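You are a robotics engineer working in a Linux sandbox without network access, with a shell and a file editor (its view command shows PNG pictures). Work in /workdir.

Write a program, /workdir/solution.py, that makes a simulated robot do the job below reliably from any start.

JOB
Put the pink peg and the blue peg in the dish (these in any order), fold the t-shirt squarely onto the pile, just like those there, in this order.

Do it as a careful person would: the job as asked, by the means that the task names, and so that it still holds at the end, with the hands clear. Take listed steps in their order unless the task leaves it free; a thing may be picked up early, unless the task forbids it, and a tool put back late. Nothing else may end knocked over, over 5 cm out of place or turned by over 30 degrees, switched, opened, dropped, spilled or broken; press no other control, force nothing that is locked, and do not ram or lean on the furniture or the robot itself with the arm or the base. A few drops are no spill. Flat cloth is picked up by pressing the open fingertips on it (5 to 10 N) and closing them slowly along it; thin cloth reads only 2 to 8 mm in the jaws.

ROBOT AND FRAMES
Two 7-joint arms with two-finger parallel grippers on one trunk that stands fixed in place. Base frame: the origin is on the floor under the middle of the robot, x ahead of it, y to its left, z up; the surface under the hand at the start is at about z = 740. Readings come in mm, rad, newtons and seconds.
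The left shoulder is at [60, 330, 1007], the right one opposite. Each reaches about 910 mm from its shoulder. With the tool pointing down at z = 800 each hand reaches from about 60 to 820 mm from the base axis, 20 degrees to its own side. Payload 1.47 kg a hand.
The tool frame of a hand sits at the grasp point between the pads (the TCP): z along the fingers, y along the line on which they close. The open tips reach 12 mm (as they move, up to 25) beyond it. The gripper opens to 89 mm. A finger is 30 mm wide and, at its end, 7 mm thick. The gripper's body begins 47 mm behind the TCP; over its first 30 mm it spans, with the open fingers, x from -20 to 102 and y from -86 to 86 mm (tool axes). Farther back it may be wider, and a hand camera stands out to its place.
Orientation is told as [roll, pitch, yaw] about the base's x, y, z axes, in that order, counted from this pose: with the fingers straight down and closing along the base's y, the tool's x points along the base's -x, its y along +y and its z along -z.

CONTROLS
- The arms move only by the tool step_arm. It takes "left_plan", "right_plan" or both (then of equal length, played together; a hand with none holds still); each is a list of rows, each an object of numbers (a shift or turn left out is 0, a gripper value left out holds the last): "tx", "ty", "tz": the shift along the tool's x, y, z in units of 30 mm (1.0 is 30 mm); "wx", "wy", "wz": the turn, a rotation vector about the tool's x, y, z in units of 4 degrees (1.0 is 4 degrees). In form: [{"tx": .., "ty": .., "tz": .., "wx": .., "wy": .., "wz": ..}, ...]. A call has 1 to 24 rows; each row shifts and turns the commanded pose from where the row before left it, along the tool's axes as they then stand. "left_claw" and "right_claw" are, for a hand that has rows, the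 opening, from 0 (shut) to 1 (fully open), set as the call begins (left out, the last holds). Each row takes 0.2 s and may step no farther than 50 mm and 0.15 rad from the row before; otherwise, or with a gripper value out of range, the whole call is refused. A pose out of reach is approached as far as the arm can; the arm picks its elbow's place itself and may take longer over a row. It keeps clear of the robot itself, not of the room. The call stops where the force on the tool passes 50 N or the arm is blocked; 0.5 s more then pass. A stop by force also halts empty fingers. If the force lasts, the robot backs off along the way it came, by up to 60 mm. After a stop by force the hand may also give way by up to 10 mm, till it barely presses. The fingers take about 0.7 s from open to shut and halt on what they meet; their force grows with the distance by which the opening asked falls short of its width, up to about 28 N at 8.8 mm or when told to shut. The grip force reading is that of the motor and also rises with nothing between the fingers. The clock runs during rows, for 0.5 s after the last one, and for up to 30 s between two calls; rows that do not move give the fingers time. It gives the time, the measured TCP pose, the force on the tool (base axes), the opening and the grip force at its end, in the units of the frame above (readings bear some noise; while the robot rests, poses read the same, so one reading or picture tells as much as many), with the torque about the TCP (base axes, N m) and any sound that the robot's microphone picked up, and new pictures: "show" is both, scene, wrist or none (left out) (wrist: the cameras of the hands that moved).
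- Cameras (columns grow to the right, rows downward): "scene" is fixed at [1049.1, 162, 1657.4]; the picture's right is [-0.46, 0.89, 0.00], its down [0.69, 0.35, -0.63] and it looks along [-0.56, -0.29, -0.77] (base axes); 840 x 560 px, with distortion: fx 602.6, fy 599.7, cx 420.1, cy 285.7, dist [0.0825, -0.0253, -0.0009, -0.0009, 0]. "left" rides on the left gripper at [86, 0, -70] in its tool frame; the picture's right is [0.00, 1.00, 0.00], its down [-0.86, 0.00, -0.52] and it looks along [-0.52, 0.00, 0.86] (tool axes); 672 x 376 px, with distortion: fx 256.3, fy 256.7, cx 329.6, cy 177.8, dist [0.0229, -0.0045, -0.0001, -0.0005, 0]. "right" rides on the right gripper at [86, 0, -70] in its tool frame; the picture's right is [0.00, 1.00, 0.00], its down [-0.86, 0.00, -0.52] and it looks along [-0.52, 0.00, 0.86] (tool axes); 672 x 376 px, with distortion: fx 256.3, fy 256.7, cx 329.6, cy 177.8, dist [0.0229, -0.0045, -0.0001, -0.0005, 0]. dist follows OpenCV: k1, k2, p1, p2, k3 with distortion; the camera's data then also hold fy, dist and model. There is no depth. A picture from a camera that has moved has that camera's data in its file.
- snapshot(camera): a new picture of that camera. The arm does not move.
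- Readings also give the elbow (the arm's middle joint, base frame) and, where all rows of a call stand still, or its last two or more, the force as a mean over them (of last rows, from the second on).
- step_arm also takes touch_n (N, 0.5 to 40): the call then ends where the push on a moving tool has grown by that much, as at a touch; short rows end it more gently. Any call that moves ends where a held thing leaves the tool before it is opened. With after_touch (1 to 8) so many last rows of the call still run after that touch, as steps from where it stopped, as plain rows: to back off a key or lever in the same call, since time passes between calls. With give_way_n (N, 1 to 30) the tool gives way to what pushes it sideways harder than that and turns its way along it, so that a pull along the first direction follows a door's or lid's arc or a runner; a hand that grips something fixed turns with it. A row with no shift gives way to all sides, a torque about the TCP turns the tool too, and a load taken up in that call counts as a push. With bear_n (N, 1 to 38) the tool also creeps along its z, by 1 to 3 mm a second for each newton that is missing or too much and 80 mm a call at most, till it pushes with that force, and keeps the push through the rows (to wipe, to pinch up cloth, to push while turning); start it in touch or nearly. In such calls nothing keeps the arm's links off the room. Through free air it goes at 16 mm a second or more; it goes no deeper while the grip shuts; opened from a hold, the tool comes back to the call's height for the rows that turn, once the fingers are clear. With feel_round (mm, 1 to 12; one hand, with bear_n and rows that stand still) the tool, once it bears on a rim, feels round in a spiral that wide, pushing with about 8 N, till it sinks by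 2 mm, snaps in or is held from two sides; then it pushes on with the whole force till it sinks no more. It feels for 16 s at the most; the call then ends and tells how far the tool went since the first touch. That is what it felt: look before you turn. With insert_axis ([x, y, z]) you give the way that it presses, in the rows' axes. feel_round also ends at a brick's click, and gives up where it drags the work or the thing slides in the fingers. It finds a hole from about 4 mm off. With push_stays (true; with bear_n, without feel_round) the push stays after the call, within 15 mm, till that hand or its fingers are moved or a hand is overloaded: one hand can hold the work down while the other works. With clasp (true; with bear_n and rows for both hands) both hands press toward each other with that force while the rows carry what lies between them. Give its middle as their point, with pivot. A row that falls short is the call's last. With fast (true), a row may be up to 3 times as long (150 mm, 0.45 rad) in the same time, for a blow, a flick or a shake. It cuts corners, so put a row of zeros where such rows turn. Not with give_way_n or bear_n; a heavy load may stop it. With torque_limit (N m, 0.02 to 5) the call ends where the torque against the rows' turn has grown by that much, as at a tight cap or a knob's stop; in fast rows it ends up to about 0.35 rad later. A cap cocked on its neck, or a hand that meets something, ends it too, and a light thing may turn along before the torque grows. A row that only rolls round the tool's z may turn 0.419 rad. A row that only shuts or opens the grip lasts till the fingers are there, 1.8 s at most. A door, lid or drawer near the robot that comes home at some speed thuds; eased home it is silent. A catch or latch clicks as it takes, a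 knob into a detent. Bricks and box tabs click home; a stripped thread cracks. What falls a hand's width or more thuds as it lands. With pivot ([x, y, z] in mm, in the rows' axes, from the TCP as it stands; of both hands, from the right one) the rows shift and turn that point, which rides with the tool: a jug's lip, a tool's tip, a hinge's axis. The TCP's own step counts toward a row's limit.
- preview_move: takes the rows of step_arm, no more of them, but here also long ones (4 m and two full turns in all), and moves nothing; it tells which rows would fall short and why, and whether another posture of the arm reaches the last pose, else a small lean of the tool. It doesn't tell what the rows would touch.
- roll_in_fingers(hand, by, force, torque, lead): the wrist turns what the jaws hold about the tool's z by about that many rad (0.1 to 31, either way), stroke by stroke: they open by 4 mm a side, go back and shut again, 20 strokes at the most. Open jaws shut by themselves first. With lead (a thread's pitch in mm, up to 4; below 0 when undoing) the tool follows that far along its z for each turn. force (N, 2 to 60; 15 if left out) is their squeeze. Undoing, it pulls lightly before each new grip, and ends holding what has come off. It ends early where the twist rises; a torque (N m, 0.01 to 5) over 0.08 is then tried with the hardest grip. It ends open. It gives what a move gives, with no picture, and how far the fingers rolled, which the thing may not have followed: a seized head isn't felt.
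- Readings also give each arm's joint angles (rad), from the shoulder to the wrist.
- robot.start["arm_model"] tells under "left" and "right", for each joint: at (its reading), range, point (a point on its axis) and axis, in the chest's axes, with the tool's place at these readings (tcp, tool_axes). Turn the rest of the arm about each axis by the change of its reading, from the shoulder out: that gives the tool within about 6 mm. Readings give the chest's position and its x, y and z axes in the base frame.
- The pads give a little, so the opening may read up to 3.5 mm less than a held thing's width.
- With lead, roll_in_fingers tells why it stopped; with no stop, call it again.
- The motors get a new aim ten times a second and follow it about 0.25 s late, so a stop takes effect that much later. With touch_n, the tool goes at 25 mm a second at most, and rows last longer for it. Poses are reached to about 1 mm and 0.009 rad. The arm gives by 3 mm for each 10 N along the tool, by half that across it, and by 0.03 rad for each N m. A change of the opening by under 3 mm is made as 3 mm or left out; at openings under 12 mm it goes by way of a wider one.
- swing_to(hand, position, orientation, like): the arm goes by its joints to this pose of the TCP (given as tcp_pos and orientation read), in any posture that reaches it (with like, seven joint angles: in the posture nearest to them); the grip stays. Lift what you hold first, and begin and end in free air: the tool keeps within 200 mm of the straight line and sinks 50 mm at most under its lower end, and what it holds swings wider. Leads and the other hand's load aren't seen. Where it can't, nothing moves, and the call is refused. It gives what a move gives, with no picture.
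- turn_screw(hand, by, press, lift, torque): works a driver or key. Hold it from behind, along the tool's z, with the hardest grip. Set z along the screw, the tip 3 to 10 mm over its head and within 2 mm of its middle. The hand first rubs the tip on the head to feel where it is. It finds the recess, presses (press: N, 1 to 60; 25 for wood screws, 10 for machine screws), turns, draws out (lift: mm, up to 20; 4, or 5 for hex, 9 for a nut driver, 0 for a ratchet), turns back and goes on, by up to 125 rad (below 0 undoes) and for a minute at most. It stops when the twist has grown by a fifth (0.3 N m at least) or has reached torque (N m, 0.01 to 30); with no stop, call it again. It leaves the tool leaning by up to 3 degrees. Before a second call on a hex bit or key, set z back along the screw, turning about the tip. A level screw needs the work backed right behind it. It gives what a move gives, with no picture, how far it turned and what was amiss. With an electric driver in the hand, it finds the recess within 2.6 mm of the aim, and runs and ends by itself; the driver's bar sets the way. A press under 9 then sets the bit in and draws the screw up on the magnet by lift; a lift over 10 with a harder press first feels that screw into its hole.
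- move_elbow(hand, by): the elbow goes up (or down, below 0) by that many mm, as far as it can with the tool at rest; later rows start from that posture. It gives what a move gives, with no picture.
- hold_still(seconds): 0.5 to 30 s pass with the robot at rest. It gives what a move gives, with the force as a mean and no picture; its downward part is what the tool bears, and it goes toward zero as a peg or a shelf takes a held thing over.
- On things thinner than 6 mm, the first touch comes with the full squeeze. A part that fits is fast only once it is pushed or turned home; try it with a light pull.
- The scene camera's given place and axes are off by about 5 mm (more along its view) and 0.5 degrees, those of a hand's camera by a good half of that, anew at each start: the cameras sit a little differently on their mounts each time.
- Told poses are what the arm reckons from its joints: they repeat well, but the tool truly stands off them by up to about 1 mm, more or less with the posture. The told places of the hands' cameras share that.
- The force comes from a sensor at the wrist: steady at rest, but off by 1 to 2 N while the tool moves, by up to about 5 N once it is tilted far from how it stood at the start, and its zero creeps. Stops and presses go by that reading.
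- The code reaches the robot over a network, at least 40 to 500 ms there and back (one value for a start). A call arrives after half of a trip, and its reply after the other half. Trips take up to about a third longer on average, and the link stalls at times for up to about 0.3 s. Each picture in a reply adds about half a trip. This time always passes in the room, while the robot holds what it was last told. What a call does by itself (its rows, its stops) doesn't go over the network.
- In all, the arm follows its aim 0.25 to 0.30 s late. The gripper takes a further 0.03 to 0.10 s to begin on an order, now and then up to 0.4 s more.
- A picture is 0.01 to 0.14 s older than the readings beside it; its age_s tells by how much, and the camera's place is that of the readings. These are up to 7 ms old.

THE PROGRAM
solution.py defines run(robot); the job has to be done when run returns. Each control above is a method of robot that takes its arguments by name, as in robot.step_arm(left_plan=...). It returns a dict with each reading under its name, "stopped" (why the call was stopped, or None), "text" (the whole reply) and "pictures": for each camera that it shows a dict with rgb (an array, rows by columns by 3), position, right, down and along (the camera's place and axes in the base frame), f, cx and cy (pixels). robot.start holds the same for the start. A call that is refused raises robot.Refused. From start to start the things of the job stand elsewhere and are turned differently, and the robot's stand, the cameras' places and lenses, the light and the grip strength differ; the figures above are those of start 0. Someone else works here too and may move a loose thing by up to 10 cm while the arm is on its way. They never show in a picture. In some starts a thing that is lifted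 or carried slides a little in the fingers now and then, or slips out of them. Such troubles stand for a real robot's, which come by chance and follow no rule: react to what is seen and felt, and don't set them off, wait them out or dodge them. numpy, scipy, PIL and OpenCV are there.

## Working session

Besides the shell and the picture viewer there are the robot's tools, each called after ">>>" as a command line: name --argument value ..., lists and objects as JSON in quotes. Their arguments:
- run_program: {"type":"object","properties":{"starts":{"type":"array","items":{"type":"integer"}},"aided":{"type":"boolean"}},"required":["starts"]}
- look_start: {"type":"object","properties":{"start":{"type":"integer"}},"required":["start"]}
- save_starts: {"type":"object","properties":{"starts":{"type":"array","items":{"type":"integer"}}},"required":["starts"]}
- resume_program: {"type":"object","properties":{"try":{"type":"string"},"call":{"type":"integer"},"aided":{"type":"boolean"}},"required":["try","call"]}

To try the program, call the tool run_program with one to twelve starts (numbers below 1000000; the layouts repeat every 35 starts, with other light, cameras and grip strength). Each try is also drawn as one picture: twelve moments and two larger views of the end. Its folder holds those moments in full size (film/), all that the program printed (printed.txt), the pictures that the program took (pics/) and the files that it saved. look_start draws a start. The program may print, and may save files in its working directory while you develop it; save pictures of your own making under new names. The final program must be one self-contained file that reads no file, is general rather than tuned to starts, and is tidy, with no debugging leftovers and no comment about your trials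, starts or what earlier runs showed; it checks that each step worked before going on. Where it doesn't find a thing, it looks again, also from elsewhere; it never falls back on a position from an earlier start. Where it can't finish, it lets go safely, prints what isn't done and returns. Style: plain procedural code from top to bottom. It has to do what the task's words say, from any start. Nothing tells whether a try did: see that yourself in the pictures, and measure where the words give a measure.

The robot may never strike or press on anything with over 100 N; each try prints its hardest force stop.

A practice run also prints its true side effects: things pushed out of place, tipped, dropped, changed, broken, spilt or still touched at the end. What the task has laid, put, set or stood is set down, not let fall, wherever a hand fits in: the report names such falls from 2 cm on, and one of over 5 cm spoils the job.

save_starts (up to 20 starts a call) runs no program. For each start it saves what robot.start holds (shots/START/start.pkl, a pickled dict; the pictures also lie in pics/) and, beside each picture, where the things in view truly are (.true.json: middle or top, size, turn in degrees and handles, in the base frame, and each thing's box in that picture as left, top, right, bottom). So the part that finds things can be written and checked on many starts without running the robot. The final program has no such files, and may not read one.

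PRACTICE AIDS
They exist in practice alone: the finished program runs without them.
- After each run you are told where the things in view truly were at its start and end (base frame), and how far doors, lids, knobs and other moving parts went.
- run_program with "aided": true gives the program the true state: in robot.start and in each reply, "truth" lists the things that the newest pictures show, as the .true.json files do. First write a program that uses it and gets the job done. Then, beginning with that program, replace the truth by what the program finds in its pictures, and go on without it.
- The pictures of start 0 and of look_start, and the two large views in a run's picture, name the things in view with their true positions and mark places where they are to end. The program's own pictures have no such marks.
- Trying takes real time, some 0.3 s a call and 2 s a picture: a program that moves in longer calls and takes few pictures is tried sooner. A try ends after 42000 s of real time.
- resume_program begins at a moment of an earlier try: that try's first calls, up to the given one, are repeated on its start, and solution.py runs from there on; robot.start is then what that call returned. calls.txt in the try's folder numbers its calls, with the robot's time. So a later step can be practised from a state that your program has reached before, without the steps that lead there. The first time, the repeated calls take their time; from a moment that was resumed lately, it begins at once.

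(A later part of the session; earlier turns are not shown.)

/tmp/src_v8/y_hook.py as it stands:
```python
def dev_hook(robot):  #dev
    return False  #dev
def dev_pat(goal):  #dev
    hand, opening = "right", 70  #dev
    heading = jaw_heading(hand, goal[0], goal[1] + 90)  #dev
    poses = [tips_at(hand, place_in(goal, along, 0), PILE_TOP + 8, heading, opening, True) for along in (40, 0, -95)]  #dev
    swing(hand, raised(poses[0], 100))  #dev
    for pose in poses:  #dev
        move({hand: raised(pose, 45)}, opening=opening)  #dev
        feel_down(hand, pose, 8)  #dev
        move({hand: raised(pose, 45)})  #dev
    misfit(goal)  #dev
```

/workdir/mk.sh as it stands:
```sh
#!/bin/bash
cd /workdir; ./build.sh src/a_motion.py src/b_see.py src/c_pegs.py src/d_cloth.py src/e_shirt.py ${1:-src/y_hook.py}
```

```bash
cd /workdir; cat src/a_motion.py src/b_see.py
```

```text
"""Puts both pegs in the dish, then spreads the t-shirt, folds it and lays it on the pile.

Lengths are in mm and angles in degrees, in the base frame. A pose is the vector
[x, y, z, heading, lean_x, lean_y]: the TCP, the direction in which the hand's camera
stands out, and how far the fingers lean away from straight down.
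"""
import os, time, pickle  #dev
import cv2
import numpy as np
from scipy import stats
from scipy.spatial.transform import Rotation

TABLE = 740.0
SHOULDER = {"left": np.array([60.0, 330.0, 1007.0]), "right": np.array([60.0, -330.0, 1007.0])}
OUTWARD = {"left": 1, "right": -1}
OTHER = {"left": "right", "right": "left"}
TOOL_DOWN = np.diag([-1.0, 1.0, -1.0])
UPPER_ARM, FOREARM = 297.7, 351.2
WRIST_REACH = 624.0
FULL_OPENING = 89.0
CLEAR = TABLE + 165
BOTH = ("left", "right")

PEG_GRIPS = [(35, 3), (35, 3), (26, 5), (26, 8), (35, 3)]  # opening and push; narrow ones fit beside the other peg
NEAR_LIMIT = 265.0                      # no cloth is laid nearer to the robot
BODY_HALF = 160.0                       # half the width of the spread shirt's body
INSET = 9.0                             # how far inside its tip a sleeve is pinched
PILE_LENGTH, PILE_WIDTH, PILE_TOP = 229.0, 189.0, TABLE + 42
CREASE, HEM_CREASE = 89.0, 70.0         # the side creases' distance from the middle line
FOLD_AT = 237.0                         # the cross fold's distance from the collar
GRIP_HALF, TOE = 46.0, 11.0             # half the hands' distance on the packet, and their lean toward each other
TOE_IN = 6.0                            # their further lean, which keeps the hanging flaps shut
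UPRIGHT = {"left": 0.0, "right": 0.0}

now = {}


def note(*a):  #dev
    with open("log.txt", "a") as f: print(*[np.round(x, 1).tolist() if isinstance(x, (np.ndarray, float)) else x for x in a], file=f)  #dev
def start_no(): return int(os.getcwd().split("start")[-1].split("_")[0])  #dev
def V(): return start_no() // 35 % 2  #dev
def W(): return start_no() // 70 % 2  #dev
def true(name): return now["truth"].get(name, {})  #dev
# ---------------------------------------------------------------- geometry

def wrap(angle):
    return (angle + 180) % 360 - 180


def bearing(v):
    return float(np.degrees(np.arctan2(v[1], v[0])))


def unit(angle):
    return np.array([np.cos(np.radians(angle)), np.sin(np.radians(angle))])


def length(v):
    return float(np.linalg.norm(v))


def tilt(lean):
    return Rotation.from_rotvec([lean[1], -lean[0], 0], degrees=True).as_matrix()


def tool_axes(heading, lean):
    return tilt(lean) @ Rotation.from_euler("z", heading - 180, degrees=True).as_matrix() @ TOOL_DOWN


def raised(pose, by):
    return pose + [0, 0, by, 0, 0, 0]


# ---------------------------------------------------------------- moving

def call(name, **arguments):
    t0 = time.time()  #dev
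    try:
        reply = getattr(now["robot"], name)(**arguments)
    except now["robot"].Refused as refusal:
        note("REFUSED", name, arguments.get("hand"), arguments.get("position"), str(refusal)[:200])  #dev
        return {"stopped": str(refusal)}
    if "left_tcp_pos" in reply:
        now["reading"] = reply
    now["n"] += 1  #dev
    for t in reply.get("truth") or []: now["truth"][t["name"]] = t  #dev
    r = now["reading"]  #dev
    note("#%d %s t=%.1f real=%.0f" % (now["n"], name[:4], r["t"], time.time() - t0), *[f"{h[0]} {np.round(pose_of(h)).astype(int).tolist()} F{r[h + '_wrist_force']} w{r[h + '_gripper_width']}" for h in SHOULDER if h + "_plan" in arguments], (reply.get("stopped") or "")[:100], "PIC" if reply.get("pictures") else "")  #dev
    return reply


def force_on(hand):
    return np.array(now["reading"][hand + "_wrist_force"], float)


def opening_of(hand):
    return now["reading"][hand + "_gripper_width"]


def pose_of(hand):
    """The measured pose, its heading unwound as the last joint stands."""
    reading = now["reading"]
    place = np.array(reading[hand + "_tcp_pos"], float)
    axes = Rotation.from_euler("xyz", reading[hand + "_orientation"]).as_matrix() @ TOOL_DOWN
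    slant = np.degrees(np.arccos(np.clip(-axes[2, 2], -1, 1)))
    lean = slant * unit(bearing(axes[:, 2]))
    heading = bearing((tilt(lean).T @ axes)[:, 0])
    wound = bearing(place - SHOULDER[hand]) + OUTWARD[hand] * np.degrees(reading[hand + "_joint angles"][6])
    return np.array([*place, wound + wrap(heading - wound), *lean])


def make_pose(hand, place, heading, lean):
    """A pose with that heading, or the nearest one that doesn't wind the last joint past its stop."""
    arm = bearing(np.asarray(place) - SHOULDER[hand])
    return np.array([*place, np.clip(heading, arm - 170, arm + 170), *lean], float)


def wrist_of(hand, pose):
    """The wrist's distance out from the shoulder and its height over it."""
    fingers = tilt(pose[4:]) @ [0, 0, -1]
    flange = pose[:3] - 247 * fingers - SHOULDER[hand]
    aside = flange - (flange @ fingers) * fingers
    wrist = flange - 76 * aside / length(aside)
    return length(wrist[:2]), wrist[2]


def overreach(hand, pose):
    """How far the wrist would be beyond the arm's reach (below 0: within it)."""
    return np.hypot(*wrist_of(hand, pose)) - WRIST_REACH


def cramp(hand, pose):
    """How much too close the wrist would come to the shoulder's axis (below 0: far enough)."""
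    out, up = wrist_of(hand, pose)
    return 165 + 0.3 * max(0.0, up) - out


def higher(hand, pose, by):
    """The pose raised, and leaning farther out where the arm would not reach it otherwise."""
    pose = raised(pose, by)
    while overreach(hand, pose) > 5 and length(pose[4:]) < 75:
        pose[4:] += 2 * unit(bearing(pose[:3] - SHOULDER[hand]))
    return pose


def plain_posture(hand, pose):
    """Joint angles for the pose with the elbow straight above the arm's line."""
    out, up = wrist_of(hand, pose)
    span = min(np.hypot(out, up), UPPER_ARM + FOREARM - 1)
    arm = bearing(pose[:3] - SHOULDER[hand])
    shoulder = np.arctan2(out, up) - 0.177 - np.arccos((UPPER_ARM ** 2 + span ** 2 - FOREARM ** 2) / (2 * UPPER_ARM * span))
    elbow = 3.542 - np.arccos((UPPER_ARM ** 2 + FOREARM ** 2 - span ** 2) / (2 * UPPER_ARM * FOREARM))
    wrist = np.pi - shoulder - elbow - np.radians(pose[4:] @ unit(arm))
    side = OUTWARD[hand]
    return [float(q) for q in (-side * np.radians(arm), shoulder, 0, elbow, 0, wrist, side * np.radians(pose[3] - arm))]


def tip_reach(opening):
    return float(np.interp(opening, [0, 18, 31, 45, 67, 89], [24.2, 25.1, 24.9, 23.6, 19.5, 12]))


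def tips_at(hand, xy, z, heading, opening=0.0, level=False, toe=0.0):
    """The most upright pose with the fingertips at xy, z.

    `level` keeps both tips equally high; `toe` leans the fingers away from the camera's side.
    """
    away = bearing(np.asarray(xy) - SHOULDER[hand][:2])
    if level:
        away = heading if abs(wrap(heading - away)) < 90 else heading + 180

    def leaning(slant):
        lean = slant * unit(away) - toe * unit(heading)
        place = np.array([*xy, z]) - tool_axes(heading, lean)[:, 2] * tip_reach(opening)
        return make_pose(hand, place + [0, 0, 10 * np.sin(np.radians(length(lean)))], heading, lean)

    if cramp(hand, leaning(0)) > 0:
        fault, slants = cramp, np.arange(0, -36, -2.5)
    else:
        fault, slants = overreach, np.arange(0, 56 if z < TABLE + 150 else 76, 2.5)
    return min(map(leaning, slants), key=lambda pose: max(0.0, fault(hand, pose)))


def jaw_heading(hand, xy, closing, near=None):
    """Of the two headings that close the jaws along `closing`, the one nearer to `near` or to the arm's line."""
    if near is None:
        near = bearing(np.asarray(xy) - SHOULDER[hand][:2])
    return near + wrap(2 * (closing + 90 - near)) / 2


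def move(paths, step=45.0, opening=None, **options):
    """Takes the hands through their poses together, in rows of at most `step`."""
    paths = {hand: np.atleast_2d(path) for hand, path in paths.items()}
    stations = {hand: [pose_of(hand)] for hand in paths}
    for hand in paths:
        if force_on(hand)[2] > 2.5:
            stations[hand][0][2] -= 0.3 * force_on(hand)[2]
    turn_step = 22 if options.get("fast") else 7.8
    for goals in zip(*paths.values()):
        legs = [goal - stations[hand][-1] for hand, goal in zip(paths, goals)]
        count = max(max(length(leg[:3]) / step, (abs(leg[3]) + length(leg[4:])) / turn_step) for leg in legs)
        count = max(1, int(np.ceil(count)))
        for hand, leg in zip(paths, legs):
            begin = stations[hand][-1]
            stations[hand] += [begin + leg * k / count for k in range(1, count + 1)]
    rows = {hand: [] for hand in paths}
    for hand, poses in stations.items():
        for a, b in zip(poses, poses[1:]):
            axes = tool_axes(a[3], a[4:])
            turn = Rotation.from_matrix(axes.T @ tool_axes(b[3], b[4:])).as_rotvec(degrees=True)
            values = [*(axes.T @ (b[:3] - a[:3]) / 30), *(turn / 4)]
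            rows[hand].append(dict(zip(("tx", "ty", "tz", "wx", "wy", "wz"), map(float, values))))
    if opening is not None:
        options.update({hand + "_claw": min(1.0, opening / FULL_OPENING) for hand in paths})
    for first in range(0, len(rows[hand]), 24):
        reply = call("step_arm", **{hand + "_plan": rows[hand][first:first + 24] for hand in paths}, **options)
        if reply["stopped"]:
            return False
    for h in paths:  #dev
        if length(pose_of(h)[:3] - paths[h][-1][:3]) > 8: note("   SHORT", h, paths[h][-1], pose_of(h), now["reading"][h + "_joint angles"])  #dev
    return all(length(pose_of(hand)[:3] - paths[hand][-1][:3]) < 15 for hand in paths)


def set_jaws(hands, opening):
    call("step_arm", **{hand + "_plan": [{"tx": 0.0}] for hand in hands},
         **{hand + "_claw": opening / FULL_OPENING for hand in hands})


def lift(hands, by, **options):
    return move({hand: higher(hand, pose_of(hand), by) for hand in hands}, **options)


def feel_down(hand, lowest, push=3.0):
    """Lowers the hand till it touches, at most to the pose `lowest`. True if it touched."""
    move({hand: lowest}, step=5, touch_n=push)
    return bool(now["reading"]["stopped"])


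def swing(hand, goal):
    """Takes an empty hand clear of the table and on to the pose, the arm ending in its plain posture.

    A hand that is hemmed in first draws back in a straight line toward its own side.
    """
    if length(pose_of(hand) - goal) < 8:
        return True
    if pose_of(hand)[2] < CLEAR - 30:
        lift([hand], CLEAR - pose_of(hand)[2])
    orientation = Rotation.from_matrix(tool_axes(goal[3], goal[4:]) @ TOOL_DOWN).as_euler("xyz")
    for _ in range(4):
        if pose_of(hand)[2] >= CLEAR - 30 and not call(
                "swing_to", hand=hand, position=goal[:3].tolist(), orientation=orientation.tolist(),
                like=plain_posture(hand, goal))["stopped"]:
            return length(pose_of(hand)[:3] - goal[:3]) < 15
        back = np.array([450, 250 * OUTWARD[hand], CLEAR + 150]) - pose_of(hand)[:3]
        move({hand: pose_of(hand) + [*(back * min(1, 100 / length(back))), 0, 0, 0]})
    return False


def approach(hand, pose):
    """Brings an empty hand to stand above the pose; from farther out where it has to cross in front of the trunk."""
    above = higher(hand, pose, max(0.0, CLEAR - pose[2]))
    if OUTWARD[hand] * pose[1] < 50 and pose[0] < 340:
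        return swing(hand, higher(hand, above + [380 - pose[0], 0, 0, 0, 0, 0], 0)) and move({hand: above})
    return swing(hand, above)


def park(hand):
    side = OUTWARD[hand]
    swing(hand, make_pose(hand, [400, 680 * side, 1020], 45 * side, [0, 0]))


# ---------------------------------------------------------------- seeing

CELL = 2.0
CORNER = np.array([150.0, -1000.0])
MAP_SIZE = (450, 1100)


def to_cells(points):
    return (np.asarray(points, float) - CORNER) / CELL


def to_table(cells):
    return np.asarray(cells, float) * CELL + CORNER


def view_pose(hand, xy, height):
    """A pose from which the hand's camera looks straight down on xy, or as nearly so as the arm reaches."""
    place = np.array([max(xy[0] - 65, 290), xy[1]])
    for slant in np.arange(31, 56, 1.0):
        pose = make_pose(hand, [*place, TABLE + height], 0, [slant, 0])
        if overreach(hand, pose) <= 0:
            break
        place = place - 12 * unit(bearing(place - SHOULDER[hand][:2]))
    return pose


def picture(camera):
    """A new picture, with each pixel's colour relative to the table's: log red/green, log blue/green, log green."""
    shot = dict(call("snapshot", camera=camera)["pictures"][camera])
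    now["shot"] = shot  #dev
    return with_tints(shot)


def with_tints(shot):
    logs = np.log(cv2.GaussianBlur(shot["rgb"].astype(np.float32), (0, 0), 0.7) + 6)
    tints = np.dstack([logs[..., 0] - logs[..., 1], logs[..., 2] - logs[..., 1], logs[..., 1]])
    seen = flatten(shot, tints, TABLE)[::4, 20:380:4].reshape(-1, 3)
    seen = seen[np.isfinite(seen[:, 0])]
    wood = np.array([0.15, -0.28, 5.1])
    for spread in (0.22, 0.12, 0.08):
        close = (np.abs(seen - wood) < [spread, spread, 3 * spread]).all(axis=1)
        if close.sum() > 30:
            wood = np.median(seen[close], axis=0)
    shot["tints"] = (tints - wood).astype(np.float32)
    return shot


def flatten(shot, image, z):
    """The image as a map of the level plane at z (columns along x, rows along y); nan where unseen."""
    x, y = np.meshgrid(*[CORNER[k] + CELL * np.arange(MAP_SIZE[k], dtype=np.float32) for k in (0, 1)])
    offset = np.dstack([x, y, np.full_like(x, z)]) - np.float32(shot["position"])
    u, v, depth = (offset @ np.float32(shot[axis]) for axis in ("right", "down", "along"))
    u, v = u / np.maximum(depth, 1), v / np.maximum(depth, 1)
    square = np.minimum(u * u + v * v, 3)
    k1, k2, p1, p2, k3 = shot.get("dist", [0] * 5)
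    radial = 1 + square * (k1 + square * (k2 + square * k3))
    column = shot["cx"] + shot["f"] * (u * radial + 2 * p1 * u * v + p2 * (square + 2 * u * u))
    row = shot["cy"] + shot.get("fy", shot["f"]) * (v * radial + p1 * (square + 2 * v * v) + 2 * p2 * u * v)
    column[square >= 3] = -10
    return cv2.remap(image, column.astype(np.float32), row.astype(np.float32), cv2.INTER_LINEAR,
                     borderValue=(np.nan,) * 3)


def colour_mask(shot, colour, z):
    tints = flatten(shot, shot["tints"], z)
    red, blue, light = tints[..., 0], tints[..., 1], tints[..., 2]
    mask = {"red": (red > 0.24) & (blue > -0.12) & (blue < 0.12 + 0.45 * red),
            "pink": (red > 0.18) & (blue > 0.17 + 0.35 * red),
            "blue": (red < -0.3) & (blue > 0.48) & (blue > 0.15 - 0.6 * red),
            "green": (red < -0.24) & (blue < 0.15 - 0.6 * red) & (light > -1.3),
            "yellow": (blue < -0.27) & (red < 0.14) & (red > -0.2) & (light > -0.8)}[colour]
    return mask.astype(np.uint8), np.isnan(red)


def patches(shot, colour, z, least):
    """The patches of that colour from `least` mm² on, the largest first."""
    mask, unseen = colour_mask(shot, colour, z)
    mask = cv2.medianBlur(mask, 3)
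    mask = cv2.morphologyEx(mask, cv2.MORPH_CLOSE, np.ones((5, 5)))
    unseen = cv2.dilate(unseen.astype(np.uint8), np.ones((5, 5)), borderValue=1)
    found = []
    for contour in cv2.findContours(mask, cv2.RETR_EXTERNAL, cv2.CHAIN_APPROX_NONE)[0]:
        area = cv2.contourArea(contour) * CELL ** 2
        if area >= least:
            outline = to_table(contour[:, 0])
            middle, sides, angle = cv2.minAreaRect(outline.astype(np.float32))
            found.append({"outline": outline, "area": area, "middle": np.array(middle),
                          "long": max(sides) + CELL, "short": min(sides) + CELL,
                          "axis": (angle if sides[0] > sides[1] else angle + 90) % 180,
                          "cut": bool(unseen[contour[:, 0, 1], contour[:, 0, 0]].any())})
    return sorted(found, key=lambda patch: -patch["area"])


def distance_inside(patch, xy):
    return cv2.pointPolygonTest(patch["outline"].astype(np.float32), tuple(map(float, xy)), True)


def see_peg(shot, colour):
    piles = patches(shot, "yellow", TABLE + 20, 8000)
    for patch in patches(shot, colour, TABLE + 16, 500):
        if (70 < patch["long"] < 135 and patch["short"] < 36 and not patch["cut"]
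                and all(distance_inside(pile, patch["middle"]) < -40 for pile in piles)):
            return patch
    return None


def see_dish(shot):
    for patch in patches(shot, "green", TABLE + 40, 3500):
        if 125 < patch["long"] < 200 and 70 < patch["short"] < 135 and not patch["cut"]:
            return patch
    return None


def see_pile(shot):
    for patch in patches(shot, "yellow", TABLE + 38, 25000):
        if patch["long"] < 290 and patch["area"] > 0.75 * patch["long"] * patch["short"] and not patch["cut"]:
            return patch
    return None


def look(xy, height=480):
    """A picture of the table about xy, with the other arm out of the way."""
    hand = nearer_hand(xy)
    park(OTHER[hand])
    swing(hand, view_pose(hand, xy, height))
    if opening_of(hand) < FULL_OPENING - 5:
        set_jaws([hand], FULL_OPENING)
    return picture(hand)


def nearer_hand(xy):
    return "left" if xy[1] > 0 else "right"


def search(see, hint):
    """Looks for a thing about `hint` and then over the whole table. Gives what `see` finds, or None."""
    places = [(480, y) for y in (400, -400, 0, 700, -650)] + [(720, y) for y in (-400, 400, 0)]
    for xy in [hint] + sorted(places, key=lambda place: length(np.subtract(place, hint))):
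        found = see(look(xy))
        if found is not None:
            return found
    return see(picture("scene"))


def dump(tag, xy):  #dev
    shot = now["shot"]; now["k"] = now.get("k", 0) + 1; c = int((xy[1] + 1000) / 2); c = min(max(c, 150), 950)  #dev
    im = np.nan_to_num(flatten(shot, shot["rgb"].astype("f4"), 785 if tag[0] == "p" else 745)[c - 150:c + 150, 10:350]).astype("u1")  #dev
    cv2.imwrite("x_%s_%02d.png" % (tag, now["k"]), cv2.flip(cv2.transpose(im), -1)[..., ::-1])  #dev
    t = true("red t-shirt")  #dev
    note("LOOK", tag, now["k"], *([np.array(t["own_corners"]).astype(int), np.array(t["neck"]).astype(int), t["lies_open"], t["top_z"]] if t else []))  #dev
```

```bash
cd /workdir; cat src/c_pegs.py src/d_cloth.py src/y_hook.py
```

```text
# ---------------------------------------------------------------- the pegs

def hover_over(hand, thing, see, height, opening):
    """Follows a thing till the hand stands over it, headed along it, and the camera confirms its place."""
    for _ in range(4):
        heading = jaw_heading(hand, thing["middle"], thing["axis"] + 90)
        lean = tips_at(hand, thing["middle"], TABLE + height, heading, opening, level=True)[4:]
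        pose = tips_at(hand, thing["middle"] - 1.2 * lean, TABLE + height, heading, opening, level=True)
        if holds_peg(hand) or length(pose_of(hand) - pose) < 60:
            move({hand: pose})
        else:
            swing(hand, pose)
        seen = see(picture(hand))
        if seen is None:
            return None
        steady = length(seen["middle"] - thing["middle"]) < 15 and abs(wrap(2 * (seen["axis"] - thing["axis"]))) < 24
        thing = seen
        if steady:
            return thing
    return None


def holds_peg(hand):
    return 9 < opening_of(hand) < 24


def pick_peg(hand, peg, colour, opening, push):
    park(OTHER[hand])
    set_jaws([hand], opening)
    peg = hover_over(hand, peg, lambda shot: see_peg(shot, colour), 120, opening)
    if peg is None:
        return False
    note("PEG", colour, peg["middle"], peg["axis"], peg["long"], peg["short"], true(colour + " peg").get("centre"), true(colour + " peg").get("yaw"))  #dev
    heading = jaw_heading(hand, peg["middle"], peg["axis"] + 90, near=pose_of(hand)[3])
    grasp = tips_at(hand, peg["middle"], TABLE, heading, opening, level=True)
    move({hand: [raised(grasp, 60), raised(grasp, 30)]})
    feel_down(hand, raised(grasp, -4), push)
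    height = pose_of(hand)[2] - grasp[2]
    if height < 17:
        lift([hand], 2.5 if height < 10 else 0.5)
        set_jaws([hand], 0)
        if not holds_peg(hand):
            set_jaws([hand], opening)
    lift([hand], 110)
    return holds_peg(hand)


def place_peg(hand, dish, aside):
    """Sets the held peg down in the dish, `aside` from its middle line. False if the dish isn't there."""
    dish = hover_over(hand, dish, see_dish, 170, 16)
    if dish is None:
        return False
    note("DISH", dish["middle"], dish["axis"], dish["long"], dish["short"], true("dish").get("centre"), true("dish").get("yaw"))  #dev
    if holds_peg(hand):
        across = unit(dish["axis"] + 90)
        spot = dish["middle"] + aside * across * np.sign(across @ unit(now["dish_side"]))
        heading = jaw_heading(hand, spot, dish["axis"] + 90, near=pose_of(hand)[3])
        set_down(hand, tips_at(hand, spot, TABLE, heading, 16, level=True))
    return True


def set_down(hand, floor):
    move({hand: [raised(floor, 80), raised(floor, 50)]})
    feel_down(hand, raised(floor, -4))
    set_jaws([hand], 25)
    lift([hand], 110)


def peg_in_dish(peg, dish):
    ends = [peg["middle"] + k * 40 * unit(peg["axis"]) - dish["middle"] for k in (-1, 1)]
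    return all(abs(end @ unit(dish["axis"])) < 72 and abs(end @ unit(dish["axis"] + 90)) < 42 for end in ends)


def put_peg_in_dish(colour, aside):
    """True once the peg is seen lying in the dish."""
    for grip in (*PEG_GRIPS, None):
        dish = search(see_dish, now["dish"])
        if dish is None:
            return False
        now["dish"] = dish["middle"]
        now.setdefault("dish_side", dish["axis"] + 90)
        see = lambda shot: see_peg(shot, colour)
        peg = see(picture(nearer_hand(dish["middle"]))) or search(see, dish["middle"] - [150, 0])
        if peg is None:
            return False
        now["mat"].setdefault(colour, peg["middle"])
        if peg_in_dish(peg, dish):
            return True
        hand = nearer_hand((peg["middle"] + dish["middle"]) / 2)
        if grip and pick_peg(hand, peg, colour, *grip) and not place_peg(hand, dish, aside):
            move({hand: view_pose(hand, dish["middle"], 420)})
            dish = see_dish(picture(hand))
            if dish is None or not place_peg(hand, dish, aside):
                back = tips_at(hand, peg["middle"], TABLE, jaw_heading(hand, peg["middle"], peg["axis"] + 90), 16, level=True)
                move({hand: raised(back, 130)})
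                set_down(hand, back)
    return False


# ---------------------------------------------------------------- handling cloth

def tips_of(hand):
    pose = pose_of(hand)
    return pose[:3] + tool_axes(pose[3], pose[4:])[:, 2] * tip_reach(opening_of(hand))


def holds_cloth(hands):
    return all(opening_of(hand) > 0.8 for hand in hands)


def pinch_pose(hand, xy, floor, heading, opening, toe):
    """The pose for a pinch, turned from the heading where that spares the hand much leaning."""
    poses = {turn: tips_at(hand, xy, floor, heading + turn, opening, True, toe) for turn in range(-40, 41, 10)}
    strain = lambda pose: max(length(pose[4:]) - 20, 0) + max(overreach(hand, pose), 0)
    return poses[min(poses, key=lambda turn: abs(turn) / 2 + strain(poses[turn]))]


def pinch(grips, opening=44.0, floor=TABLE, thick=15.0, toes=UPRIGHT):
    """Pinches the cloth; grips gives each hand's place and heading. True if every hand holds some."""
    lowest = {hand: pinch_pose(hand, xy, floor, heading, opening, toes[hand]) for hand, (xy, heading) in grips.items()}
    for hand in BOTH:
        if hand not in grips:
            park(hand)
    if not all(approach(hand, lowest[hand]) for hand in sorted(grips, key=lambda hand: -pose_of(hand)[2])):
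        return False
    move({hand: [higher(hand, pose, thick + 45), higher(hand, pose, thick)] for hand, pose in lowest.items()},
         step=35, opening=opening)
    if now["reading"]["stopped"]:
        return False
    for hand, pose in lowest.items():
        feel_down(hand, raised(pose, -6))
    lift(grips, -2)
    set_jaws(grips, 0)
    return holds_cloth(grips)


def carry(routes, headings=None, toes=UPRIGHT, **options):
    """Takes the fingertips through the points (x, y, z) of each hand's route."""
    headings = headings or {hand: pose_of(hand)[3] for hand in routes}
    return move({hand: [tips_at(hand, point[:2], point[2], headings[hand], toe=toes[hand]) for point in route]
                 for hand, route in routes.items()}, **options)


def let_go(hands, onward=(0, 0), opening=34.0):
    """Opens, strokes the pinched edge flat along `onward` and rises."""
    set_jaws(hands, opening)
    stroke = np.array([*onward, 3, 0, 0, 0])
    move({hand: [higher(hand, pose_of(hand) + share * stroke, by) for share, by in ((1, 0), (1.3, 40), (1.3, 115))]
          for hand in hands}, step=40)


def gable(hand, goal, rest):
    """The route that turns a pinched edge over and lays it at the goal, `rest` above the table."""
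    begin = tips_of(hand)[:2]
    peak = 0.4 * length(goal - begin)
    return np.array([[*(begin + share * (goal - begin)), TABLE + rest + height * peak]
                     for share, height in ((0.1, 0.4), (0.4, 0.95), (0.6, 0.95), (0.88, 0.42), (1, 0))])


# ---------------------------------------------------------------- measuring the shirt

def place_in(frame, along, across):
    """A frame is an origin and an angle; `along` runs from the collar toward the hem, `across` to the left."""
    return frame[0] + along * unit(frame[1]) + across * unit(frame[1] + 90)


def seen_from(frame, points):
    return (np.asarray(points) - frame[0]) @ np.array([unit(frame[1]), unit(frame[1] + 90)]).T


def side_routes(frame, stations):
    """Routes for both hands from stations (along, half their distance, height)."""
    return {hand: [[*place_in(frame, along, side * half), z] for along, half, z in stations]
            for hand, side in OUTWARD.items()}


def side_headings(frame):
    return {hand: frame[1] + 90 * side for hand, side in OUTWARD.items()}


def spans(points, axis, stations):
    """The outline's least and greatest coordinate on `axis` at each station of the other axis."""
    bands = [points[np.abs(points[:, 1 - axis] - station) < 3, axis] for station in stations]
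    return np.array([(band.min(), band.max()) if len(band) else (0, 0) for band in bands])


def side_edge(frame, outline, side, stations):
    """How far out the outline reaches on that side (1 left, -1 right) at each station along the frame."""
    return side * spans(seen_from(frame, outline), 1, stations)[:, max(side, 0)]


def ends_of(frame, outline):
    """Where the outline begins along the frame, and where the middle part of its other end lies."""
    points = seen_from(frame, outline)
    return points[:, 0].min(), np.median(spans(points, 0, np.linspace(-70, 70, 9))[:, 1])


def shifted(frame, stations, offsets):
    """The frame moved onto the line that best fits the sideways offsets at these stations."""
    slope, offset = stats.theilslopes(offsets, stations, method="joint")[:2]
    return place_in(frame, 0, offset), frame[1] + np.degrees(np.arctan(slope))


def centred(frame, outline, first, last):
    """The frame moved onto the outline's middle line between two stations along it."""
    stations = np.linspace(first, last, 15)
    for _ in range(2):
        frame = shifted(frame, stations, spans(seen_from(frame, outline), 1, stations).mean(axis=1))
    return frame


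def outermost(outline, direction):
    return outline[np.argmax(outline @ unit(direction))]


def far_corners(outline):
    """The two points of the outline that lie farthest apart, the left one first."""
    hull = cv2.convexHull(outline.astype(np.float32))[:, 0]
    gaps = np.linalg.norm(hull[:, None] - hull, axis=2)
    ends = hull[list(np.unravel_index(gaps.argmax(), gaps.shape))].astype(float)
    return ends[np.argsort(-ends @ unit(110))]


def corner_grip(hand, outline, corner, inset):
    """The place just inside a corner of the outline, and a heading as nearly along the corner as the arm allows."""
    near = outline[np.linalg.norm(outline - corner, axis=1) < 35]
    pointing = bearing(corner - near.mean(axis=0))
    xy = corner - inset * unit(pointing)
    arm = bearing(xy - SHOULDER[hand][:2])
    turn = wrap(pointing - arm - 40) + 40
    if reach_to(hand, xy) > 725 and abs(turn) < 90:
        freedom = np.interp(reach_to(hand, xy), [725, 770], [60, 25])
        turn = np.clip(turn, -freedom, freedom)
    return xy, arm + turn


def see_shirt(shot, z=TABLE + 5):
    for patch in patches(shot, "red", z, 15000):
        if not patch["cut"]:
            return patch
    return None


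def find_shirt(hint):
    """The shirt's outline, or None."""
    shirt = search(see_shirt, hint)
    dump(now["tag"], hint)  #dev
    return None if shirt is None else shirt["outline"]


def gap_to(box, points):
    """The distance of points from a box-shaped thing (below 0 inside it)."""
    beyond = np.abs(seen_from((box["middle"], box["axis"]), points)) - [box["long"] / 2, box["short"] / 2]
    return np.linalg.norm(np.maximum(beyond, 0), axis=-1) + np.minimum(beyond.max(axis=-1), 0)


def choose_frame(pile, dish, room, grips):
    """Where work has most room between the other things while both hands reach it.

    `room` lists points (along, across, clearance) and `grips` points (along, across, reach) of the left half.
    """
    room = np.array([(along, side * across, need) for side in (1, -1) for along, across, need in room])
    origins = np.array([(x, y) for x in range(400, 600, 10) for y in range(-400, 700, 10)], float)
    origins = origins[(origins[:, 1] - pile["middle"][1]) * (dish["middle"][1] - pile["middle"][1]) > 0]
    mat = np.mean(list(now["mat"].values()) or [dish["middle"]], axis=0)
    excess = lambda values: (np.maximum(values, 0) ** 2).sum(axis=1)
    choices = []
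    for angle in range(-25, 26, 5):
        axes = np.array([unit(angle), unit(angle + 90)])
        spots = origins[:, None] + room[:, :2] @ axes
        cost = 0.1 * angle ** 2 + 0.001 * origins[:, 1] ** 2 + 0.01 * (origins[:, 0] - 450) ** 2
        cost += excess(room[:, 2] + 15 - gap_to(pile, spots)) + excess(room[:, 2] - gap_to(dish, spots))
        cost += 0.02 * excess(80 - np.linalg.norm(spots - mat, axis=2)) + excess(NEAR_LIMIT - spots[..., 0])
        for hand, side in OUTWARD.items():
            spots = origins[:, None] + (np.array(grips)[:, :2] * [1, side]) @ axes
            reach = np.linalg.norm(spots - SHOULDER[hand][:2], axis=2)
            cost += 0.3 * (excess(reach - np.array(grips)[:, 2]) + excess(200 - reach))
        choices.append((cost.min(), origins[cost.argmin()], angle))
    note("FRAME", *min(choices, key=lambda choice: choice[0]))  #dev
    return min(choices, key=lambda choice: choice[0])[1:]


def choose_frames(pile, dish):
    """The places for laying the shirt down by its sleeves and by its hem."""
    body = [(along, across, 22) for along in range(-100, 151, 50) for across in (30, 95, 160)]
    hands = [(along, 240, 25) for along in (-135, -95, -55)]
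    ends = [(-215, 60, 20), (-185, 150, 20), (-95, 235, 40), (-35, 195, 25), (225, 30, 22), (225, 95, 22), (215, 160, 50)]
    return (choose_frame(pile, dish, body + hands + [(150, 160, 45)], [(150, 140, 725), (290, 230, 790), (-100, 230, 725)]),
            choose_frame(pile, dish, body + ends, [(205, 150, 735), (220, 60, 760), (-240, 140, 760)]))

def dev_hook(robot):  #dev
    return False  #dev
```

```bash
cd /workdir; cat src/e_shirt.py; cat build.sh
```

```text
# ---------------------------------------------------------------- spreading the shirt

def reach_to(hand, xy):
    return length(np.asarray(xy)[:2] - SHOULDER[hand][:2])


def draw_sleeve_over(outline, sleeve, dish):
    """Draws the left sleeve out of the heap, to where the left hand reaches it. Gives the shirt's new place."""
    hand = "left" if reach_to("left", sleeve) < 660 else "right"
    xy, pointing = corner_grip(hand, outline, sleeve, INSET)
    goal = np.array([570, min(max(-30, xy[1] + 230), dish["outline"][:, 1].min() - 110)])
    if pinch({hand: (xy, pointing)}, 36):
        carry({hand: [[*(xy + [0, 30]), TABLE + 100], [max(xy[0], 620), (xy[1] + goal[1]) / 2, TABLE + 110],
                      [*(goal + [10, -60]), TABLE + 50], [*goal, TABLE + 8]]})
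    let_go([hand], (0, 15), opening=40)
    return goal - [-40, 160]


def draw_taut(frame, half):
    """Moves the hands apart till the cloth pulls at them. Gives half their distance then."""
    across = np.append(unit(frame[1] + 90), 0)
    tension = lambda: (force_on("right") - force_on("left")) @ across / 2
    slack = tension()
    while holds_cloth(BOTH) and half < 270 and tension() < slack + 1.0:
        stride = 15 if tension() < slack + 0.35 and half < 210 else 7
        move({hand: pose_of(hand) + [*(side * stride * across), 0, 0, 0] for hand, side in OUTWARD.items()})
        half += stride
    note("HALF", half)  #dev
    return half - 6


def spread_by_sleeves(frame, outline):
    """Hangs the shirt from its sleeves and lays it down toward the robot, so that its hem lies open."""
    sleeves = dict(zip(BOTH, far_corners(outline)))
    note("SLEEVES", *sleeves.values())  #dev
    if pinch({hand: corner_grip(hand, outline, sleeve, INSET + 4 * (hand == "right")) for hand, sleeve in sleeves.items()}, 36):
        frame = place_in(frame, 0, -10), frame[1]
        left, right = (tips_of(hand)[:2] for hand in BOTH)
        half, middle = min(length(left - right) / 2, 185), (left + right) / 2
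        legs = [side_routes((middle, bearing(left - right) - 90), [(0, half, TABLE + 170)]),
                side_routes(((middle + place_in(frame, 150, 0)) / 2, frame[1]), [(0, half, TABLE + 400)]),
                side_routes(frame, [(150, 185, TABLE + 410)])]
        carry({hand: [leg[hand][0] for leg in legs] for hand in BOTH}, side_headings(frame))
        half = draw_taut(frame, 185)
        carry(side_routes(frame, [(along, half, TABLE + height)
                                  for along, height in ((290, 370), (240, 290), (-25, 80), (-100, 12))]), side_headings(frame))
    let_go(BOTH, opening=40)


def see_hem(frame, outline):
    """A frame at the middle of the hem if that lies open at the far end, else None."""
    for turn in (0, 25, -25):
        left, right = (outermost(outline, frame[1] + turn + 45 * side) for side in (1, -1))
        hem = (left + right) / 2, bearing(left - right) - 90
        points = seen_from(hem, outline)
        edge = spans(points, 0, np.linspace(-130, 130, 14))[:, 1]
        widths = np.ptp(spans(points, 1, [-30, -60, -90]), axis=1)
        note("HEM", hem[0], hem[1], length(left - right), np.ptp(edge), widths)  #dev
        if (270 < length(left - right) < 350 and np.ptp(edge) < 30 and (np.abs(widths - 315) < 40).all()
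                and points[:, 0].min() < -245):
            return hem
    return None


def spread_by_hem(frame, outline, hem):
    """Hangs the shirt from its hem and lays it down away from the robot."""
    half = np.ptp(spans(seen_from(hem, outline), 1, [-20])) / 2 - 20
    edges = spans(seen_from(hem, outline), 0, [half, -half])[:, 1]
    grips, headings = {}, side_headings(frame)
    for (hand, side), edge in zip(OUTWARD.items(), edges):
        nearest = place_in(frame, -240, side * half) - SHOULDER[hand][:2]
        if side * (headings[hand] - bearing(nearest)) > 175:
            headings[hand] -= 180 * side
        grips[hand] = place_in(hem, edge - 10, side * half), headings[hand] + hem[1] - frame[1]
    if pinch(grips, 40):
        body = -np.median(spans(seen_from(hem, outline), 0, np.linspace(-70, 70, 9))[:, 0])
        legs = lambda frame, stations: side_routes(frame, [(along, half + 2, TABLE + height) for along, height in stations])
        if body > 340:
            carry(legs(hem, [(-110, 150), (-300, 360), (-380, 450)]))
        else:
            carry(legs(hem, [(-110, 150), (40 - body, body - 35), (10 - body, body), (30 - body, 450)]))
        carry(legs(frame, [(-240, 450), (-228, 405), (140, 45), (200, 10)]), headings)
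    let_go(BOTH, 20 * unit(frame[1]))


def flat_frame(frame, outline):
    """The shirt's own frame if it lies spread out, its origin midway between collar and hem; else None."""
    frame = see_hem(frame, outline)
    if frame is None:
        return None
    frame = centred(frame, outline, -220, -25)
    collar, hem = ends_of(frame, outline)
    widths = np.ptp(spans(seen_from(frame, outline), 1, np.linspace(hem - 220, hem - 25, 8)), axis=1)
    note("FLAT", frame[0], frame[1], hem - collar, widths)  #dev
    if hem - collar < 395 or np.abs(widths - 320).max() > 25:
        return None
    return place_in(frame, (collar + hem) / 2, 0), frame[1]


def collar_frame(frame, outline):
    """The frame turned onto the collar's middle, or None unless both tips of the collar stand out from the outline."""
    points = seen_from(frame, outline)
    halves = [points[np.abs(points[:, 1] - 50 * side) < 35] for side in (1, -1)]
    tips = np.array([half[half[:, 0] < half[:, 0].min() + 2].mean(axis=0) for half in halves])
    middle = tips.mean(axis=0)
    note("NECK", *tips, spans(points, 0, middle[1:])[0, 0])  #dev
    if not 70 < np.ptp(tips[:, 1]) < 120 or spans(points, 0, middle[1:])[0, 0] < tips[:, 0].max() + 3:
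        return None
    return shifted(frame, [middle[0], -middle[0]], [0.7 * middle[1], 0])


def spread_shirt(pile, dish):
    """Gives the frame and the outline of the shirt once it lies flat, or None."""
    by_sleeves, by_hem = choose_frames(pile, dish)
    frame, hint = by_hem, (700, pile["middle"][1] - 80)
    now["tag"] = "heap"  #dev
    for attempt in range(7):
        outline = find_shirt(hint)
        if outline is None:
            return None
        flat, hem = flat_frame(frame, outline), see_hem(frame, outline)
        if flat is not None and (collar_frame(flat, outline) or attempt >= 4):
            return collar_frame(flat, outline) or flat, outline
        if hem is not None:
            frame, hint = by_hem, by_hem[0]
            spread_by_hem(frame, outline, hem)
            now["tag"] = "flat"  #dev
        elif reach_to("left", far_corners(outline)[0]) > 720 or length(np.subtract(*far_corners(outline))) < 290:
            hint = draw_sleeve_over(outline, far_corners(outline)[0], dish)
            now["tag"] = "drag"  #dev
        else:
            frame, hint = by_sleeves, by_sleeves[0]
            spread_by_sleeves(frame, outline)
            now["tag"] = "F"  #dev
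    return None


# ---------------------------------------------------------------- folding

def crease_seen(hand, frame, side):
    """How far out the hand's camera sees the crease beside the chest, or None."""
    cloth = patches(picture(hand), "red", TABLE + 8, 5000)
    dump("held", frame[0])  #dev
    if not cloth:
        return None
    edge = side_edge(frame, np.vstack([part["outline"] for part in cloth]), side, np.arange(-160, -30, 10))
    edge = edge[(edge > 65) & (edge < 135)]
    note("HELD", side, edge.astype(int))  #dev
    return np.median(edge) if len(edge) > 4 else None


def fold_in(frame, side, grip, goal, opening, rest, crease=None):
    """Pinches the shirt's side at `grip` (along, across) and turns it over onto `goal`.

    With `crease`, the hand looks just before it lands and draws on till the crease lies that far out.
    """
    grip, goal = (place_in(frame, along, side * across) for along, across in (grip, goal))
    inward = -side * unit(frame[1] + 90)
    hand = min(BOTH, key=lambda hand: max(reach_to(hand, grip), reach_to(hand, goal) - 70, 690) - side * OUTWARD[hand])
    done = pinch({hand: (grip, frame[1])}, opening, thick=25)
    if done:
        route = gable(hand, goal, rest)
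        if crease:
            carry({hand: route[:-1]}, step=35)
            route, seen = route[-1:], crease_seen(hand, frame, side)
            if seen is not None:
                route[0, :2] += np.clip(2 * (seen - 5 - crease), -10, 45) * inward
        carry({hand: route}, step=35)
        done = holds_cloth([hand])
    let_go([hand], 8 * inward, 30)
    return done


def side_grip(frame, outline, side, alongs, inset, things):
    """The outermost place (along, across) inside that side's edge where the fingers are clear of the things."""
    edge = np.convolve(side_edge(frame, outline, side, alongs), np.ones(5) / 5, "valid")
    places = [(along, out - inset - extra) for along, out in zip(alongs[2:], edge) for extra in range(0, 60, 4)]
    room = lambda place: min(gap_to(thing, place_in(frame, place[0], side * place[1])) for thing in things)
    return np.array(max(places, key=lambda place: place[1] + 3 * min(0, room(place) - 45)))


def fold_side(frame, outline, side, things):
    """Folds a side onto the back, the sleeve and then the hem's corner. Gives the new frame and outline, or None."""
    collar, hem = ends_of(frame, outline)
    by_sleeve, by_hem = np.arange(collar + 80, collar + 165, 4), np.arange(hem - 90, hem - 8, 4)
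    stations, misses = np.linspace(-30, 180, 15), 0
    for _ in range(5):
        inset, opening = (8, 24) if misses == 0 else (12, 34)
        if side_edge(frame, outline, side, by_sleeve).max() > 125:
            grip = side_grip(frame, outline, side, by_sleeve, inset, things)
            goal = grip[0], 2 * (CREASE + 5 - 3 * side) - grip[1] + opening / 2
            done = fold_in(frame, side, grip, goal, opening, 20, CREASE)
            now["tag"] = "side" + "rl"[side > 0] + "2"  #dev
        elif side_edge(frame, outline, side, by_hem).max() > 112:
            grip = side_grip(frame, outline, side, by_hem, inset - 3, things)
            at_corner = grip[0] < hem - 30 or grip[1] > 122
            goal = hem - 18, 2 * HEM_CREASE - (BODY_HALF - 25 if at_corner else grip[1]) + opening / 2
            done = fold_in(frame, side, grip, goal, opening, 11)
            now["tag"] = "side" + "rl"[side > 0] + "3"  #dev
        else:
            return frame, outline
        misses = 0 if done else misses + 1
        before, outline = outline, find_shirt(frame[0])
        if outline is None:
            break
        moved = side_edge(frame, outline, -side, stations) - side_edge(frame, before, -side, stations)
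        frame = shifted(frame, stations, -side * moved)
        note("SIDE", side, now["tag"][-1], done, grip, frame[0], frame[1], *[side_edge(frame, outline, s, np.linspace(-180, 180, 7)).astype(int) for s in (1, -1)], true("red t-shirt").get("top_z"))  #dev
    return None


def turn_hem_over(frame, outline, inset):
    """Turns the hem's half of the strip over toward the collar, its middle onto the chest's middle line."""
    collar, hem = ends_of(frame, outline)
    right, left = np.median(spans(seen_from(frame, outline), 1, [hem - 15, hem - 25, hem - 35]), axis=0)
    half = np.clip((left - right) / 2 - 22, 58, 65)
    places = [(left + right) / 2 + side * half for side in (1, -1)]
    edges = spans(seen_from(frame, outline), 0, places)[:, 1] - inset
    note("STRIP", frame[0], frame[1], collar, hem, left, right, edges)  #dev
    if pinch({hand: (place_in(frame, edge, across), frame[1] + 90 * OUTWARD[hand])
              for hand, edge, across in zip(BOTH, edges, places)}, thick=25):
        carry({hand: gable(hand, place_in(frame, 2 * (collar + FOLD_AT) - edge, OUTWARD[hand] * half), 15)
               for hand, edge in zip(BOTH, edges)}, step=35)
    let_go(BOTH, -20 * unit(frame[1]))


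def fold_in_half(frame, outline):
    """Folds the strip into a packet. Gives its frame and outline, or None."""
    for inset in (10, 18, 26):
        collar = ends_of(frame, outline)[0]
        frame = centred(frame, outline, collar + 50, collar + FOLD_AT)
        turn_hem_over(frame, outline, inset)
        now["tag"] = "fold"  #dev
        outline = find_shirt(place_in(frame, -80, 0))
        if outline is None:
            return None
        if np.ptp(ends_of(frame, outline)) < 270:
            return frame, outline
    return None


# ---------------------------------------------------------------- onto the pile

def find_pile(hint):
    pile = search(see_pile, hint)
    return pile and (see_pile(look(pile["middle"], 400)) or pile)


def pile_frame(pile):
    """The pile's frame; `along` runs away from the robot, toward the collars."""
    return pile["middle"], wrap(2 * pile["axis"]) / 2


def laying_routes(frame, size, half=GRIP_HALF):
    """Routes that lower a hanging packet onto the frame's far end and lay it down toward the robot."""
    return side_routes(frame, [(along - size / 2, half, PILE_TOP + height) for along, height in
                               ((size + 25, 245), (size + 25, 200), (size - 29, 165), (74, 50), (24, 20))])


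def left_laying_poses(frame):
    return [tips_at("left", point[:2], point[2], frame[1] + 90) for point in laying_routes(frame, 216)["left"]]


def shortfall(frame):
    """How far to the left of the frame the packet would have to lie for the left hand to lay it there."""
    for aside in range(0, 200, 5):
        if all(overreach("left", pose) <= 0 for pose in left_laying_poses((place_in(frame, 0, aside), frame[1]))):
            break
    return aside


def slide_pile(frame, by):
    """Slides the pile that far to the left along the table, with both fingertips against its lowest shirt."""
    side = -np.sign(by)
    heading, lean = frame[1] + 90 * side, -side * 20 * unit(frame[1] + 90)

    def pose(across, height):
        tips = np.array([*place_in(frame, 0, across), TABLE + height])
        return make_pose("right", tips - tool_axes(heading, lean)[:, 2] * tip_reach(FULL_OPENING), heading, lean)

    touch = side * (PILE_WIDTH / 2 + 10)
    park("left")
    approach("right", pose(touch + 35 * side, 10))
    move({"right": pose(touch + 35 * side, 45)}, opening=FULL_OPENING)
    move({"right": [pose(touch + 35 * side, 10), pose(touch + by, 10)]}, step=8, touch_n=15)
    move({"right": [pose(touch + by + 30 * side, 14), pose(touch + by + 45 * side, 140)]}, step=30)


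def lay_on_pile(frame, outline, goal, floor):
    """Lifts the packet by its fold and lays it on the pile toward the robot, its collar up. True if it was held.

    On the table the fold is the packet's far end, on the pile its near end. The more the left hand has to
    lean to reach the pile, the farther out and the more slanted it grips, so that the packet doesn't buckle.
    """
    near, far = seen_from(frame, outline)[:, 0].min(), seen_from(frame, outline)[:, 0].max()
    frame = centred(frame, outline, near + 45, far - 35)
    slant = max(length(pose[4:]) for pose in left_laying_poses(goal))
    aside, toe = np.interp(slant, [35, 65], [0, 6]), np.interp(slant, [30, 50], [TOE, 20])
    frame, goal = ((place_in(each, 0, aside), each[1]) for each in (frame, goal))
    half, way, points = GRIP_HALF + aside, 1 if floor == TABLE else -1, seen_from(frame, outline)
    edges = spans(points, 0, [half, -half])[:, max(way, 0)]
    size = (way * (edges.mean() - points[:, 0])).max() - (0 if floor == TABLE else 16)
    note("PACKET", frame[0], frame[1], size, np.ptp(spans(points, 1, np.linspace(near + 40, far - 15, 5)), axis=1), "PILE", *goal, true("folded yellow t-shirt").get("centre"), true("folded yellow t-shirt").get("yaw"), "slant", slant)  #dev
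    done = pinch({hand: (place_in(frame, edge - 12 * way, side * half), frame[1] + 90 * side)
                  for (hand, side), edge in zip(OUTWARD.items(), edges)},
                 floor=floor, thick=45, toes={"left": toe, "right": TOE})
    if done:
        toes = {"left": toe + TOE_IN, "right": TOE + TOE_IN}
        lifting = side_routes(frame, [(edges.mean() - way * back, half, z) for back, z in
                                      ((12, floor + 15), (30, floor + 70), (60, floor + 160), (100, PILE_TOP + 260))])
        carry({hand: route[1:2] for hand, route in lifting.items()}, toes=toes, step=35)
        done = holds_cloth(BOTH)
        carry({hand: route[2:] if done else route[:1] for hand, route in lifting.items()}, toes=toes, step=35)
    if done:
        laying = laying_routes(goal, size, half)
        carry({hand: route[:1] for hand, route in laying.items()}, side_headings(goal), toes, step=30)
        cv2.imwrite("y_hang.png", call("snapshot", camera="scene")["pictures"]["scene"]["rgb"][..., ::-1])  #dev
        carry({hand: route[1:] for hand, route in laying.items()}, side_headings(goal), toes, step=30)
    let_go(BOTH, -20 * unit(goal[1]) * done, 44)
    return done


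def misfit(frame):
    """The packet's outline on the pile, and by how much its edges (near, far, right, left) stand beyond the pile's."""
    shirt = see_shirt(look(frame[0], 400), PILE_TOP + 10)
    dump("pile", frame[0])  #dev
    if shirt is None:
        return None, np.full(4, np.inf)
    points = seen_from(frame, shirt["outline"])
    sides = spans(points, 1, np.linspace(-80, 60, 8))
    note("END", points.min(axis=0), points.max(axis=0), *sides.T.astype(int), true("red t-shirt").get("top_z"), true("folded yellow t-shirt").get("centre"), true("folded yellow t-shirt").get("yaw"))  #dev
    ends = np.array([-points[:, 0].min(), points[:, 0].max()]) - PILE_LENGTH / 2
    return shirt["outline"], np.append(ends, np.median(sides, axis=0) * [-1, 1] - PILE_WIDTH / 2)


def put_on_pile(frame, outline, pile):
    """True once the packet is seen lying squarely on the pile."""
    home = pile_frame(pile)
    if shortfall(home) > 5:
        slide_pile(home, shortfall(home) + 10)
    for _ in range(3):
        pile = find_pile(pile["middle"])
        if pile is None:
            return False
        goal = pile_frame(pile)
        now["tag"] = "fold"  #dev
        if lay_on_pile(frame, outline, goal, TABLE):
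            break
        outline = find_shirt(place_in(frame, -80, 0))
        if outline is None:
            return False
    outline, beyond = misfit(goal)
    if outline is not None and (V() or 17 < max(abs(beyond[0] - beyond[1]), abs(beyond[2] - beyond[3])) / 2 < 50):
        lay_on_pile(goal, outline, goal, PILE_TOP)
        outline, beyond = misfit(goal)
    astray = seen_from(goal, home[0])[1]
    if astray < -15:
        slide_pile(goal, astray)
        misfit(home)  #dev
    return np.abs(beyond).max() < 25


def fold_shirt_onto_pile():
    """Gives None when done, else the step that failed."""
    dish, pile = search(see_dish, now["dish"]), find_pile((480, -400))
    if pile is None or dish is None:
        return "finding the pile and the dish"
    shirt = spread_shirt(pile, dish)
    if shirt is None:
        return "spreading it"
    for side in (-1, 1):
        shirt = fold_side(*shirt, side, (pile, dish))
        if shirt is None:
            return "folding its sides in"
    shirt = fold_in_half(*shirt)
    if shirt is None:
        return "folding it in half"
    return None if put_on_pile(*shirt, pile) else "laying it squarely on the pile"


def put_pegs_in_dish():
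    """Gives the colours of the pegs that are not in the dish."""
    asides = {"pink": 13.5, "blue": -13.5}
    done = {colour: put_peg_in_dish(colour, asides[colour]) for colour in ("pink", "blue", "pink")}
    return [colour for colour in done if not done[colour]]


def run(robot):
    now.update(robot=robot, reading=robot.start, dish=np.array([480.0, 400.0]), mat={})
    now.update(n=0, truth={t["name"]: t for t in robot.start.get("truth") or []})  #dev
    if dev_hook(robot): return  #dev
    for colour in put_pegs_in_dish():
        print(f"Not done: the {colour} peg is not in the dish.")
    failed = fold_shirt_onto_pile()
    if failed:
        print(f"Not done: the t-shirt is not folded onto the pile; {failed} failed.")
    for hand in BOTH:
        park(hand)
#!/bin/bash
# build.sh parts... -> solution.py (dev build)
cat "$@" > /workdir/solution.py && python -m py_compile /workdir/solution.py && echo built
```

```bash
cd /workdir; sed -i 's/if shortfall(home) > 5:/if shortfall(home) > 15:/' src/e_shirt.py; ./mk.sh; ls runs | sed 's/_start/ /' | awk '{print $2}' | sort -n | uniq | tail -5; ls runs | grep 018; ls runs | grep 016
```

```text
built
933
935
939
940
944
018_start738
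018_start762
018_start910
018_start918
018_start919
018_start924
018_start928
018_start933
018_start935
018_start939
018_start940
018_start944
016_start701
016_start710
016_start722
016_start738
016_start746
016_start762
016_start776
016_start785
016_start798
016_start822
016_start826
016_start838
```

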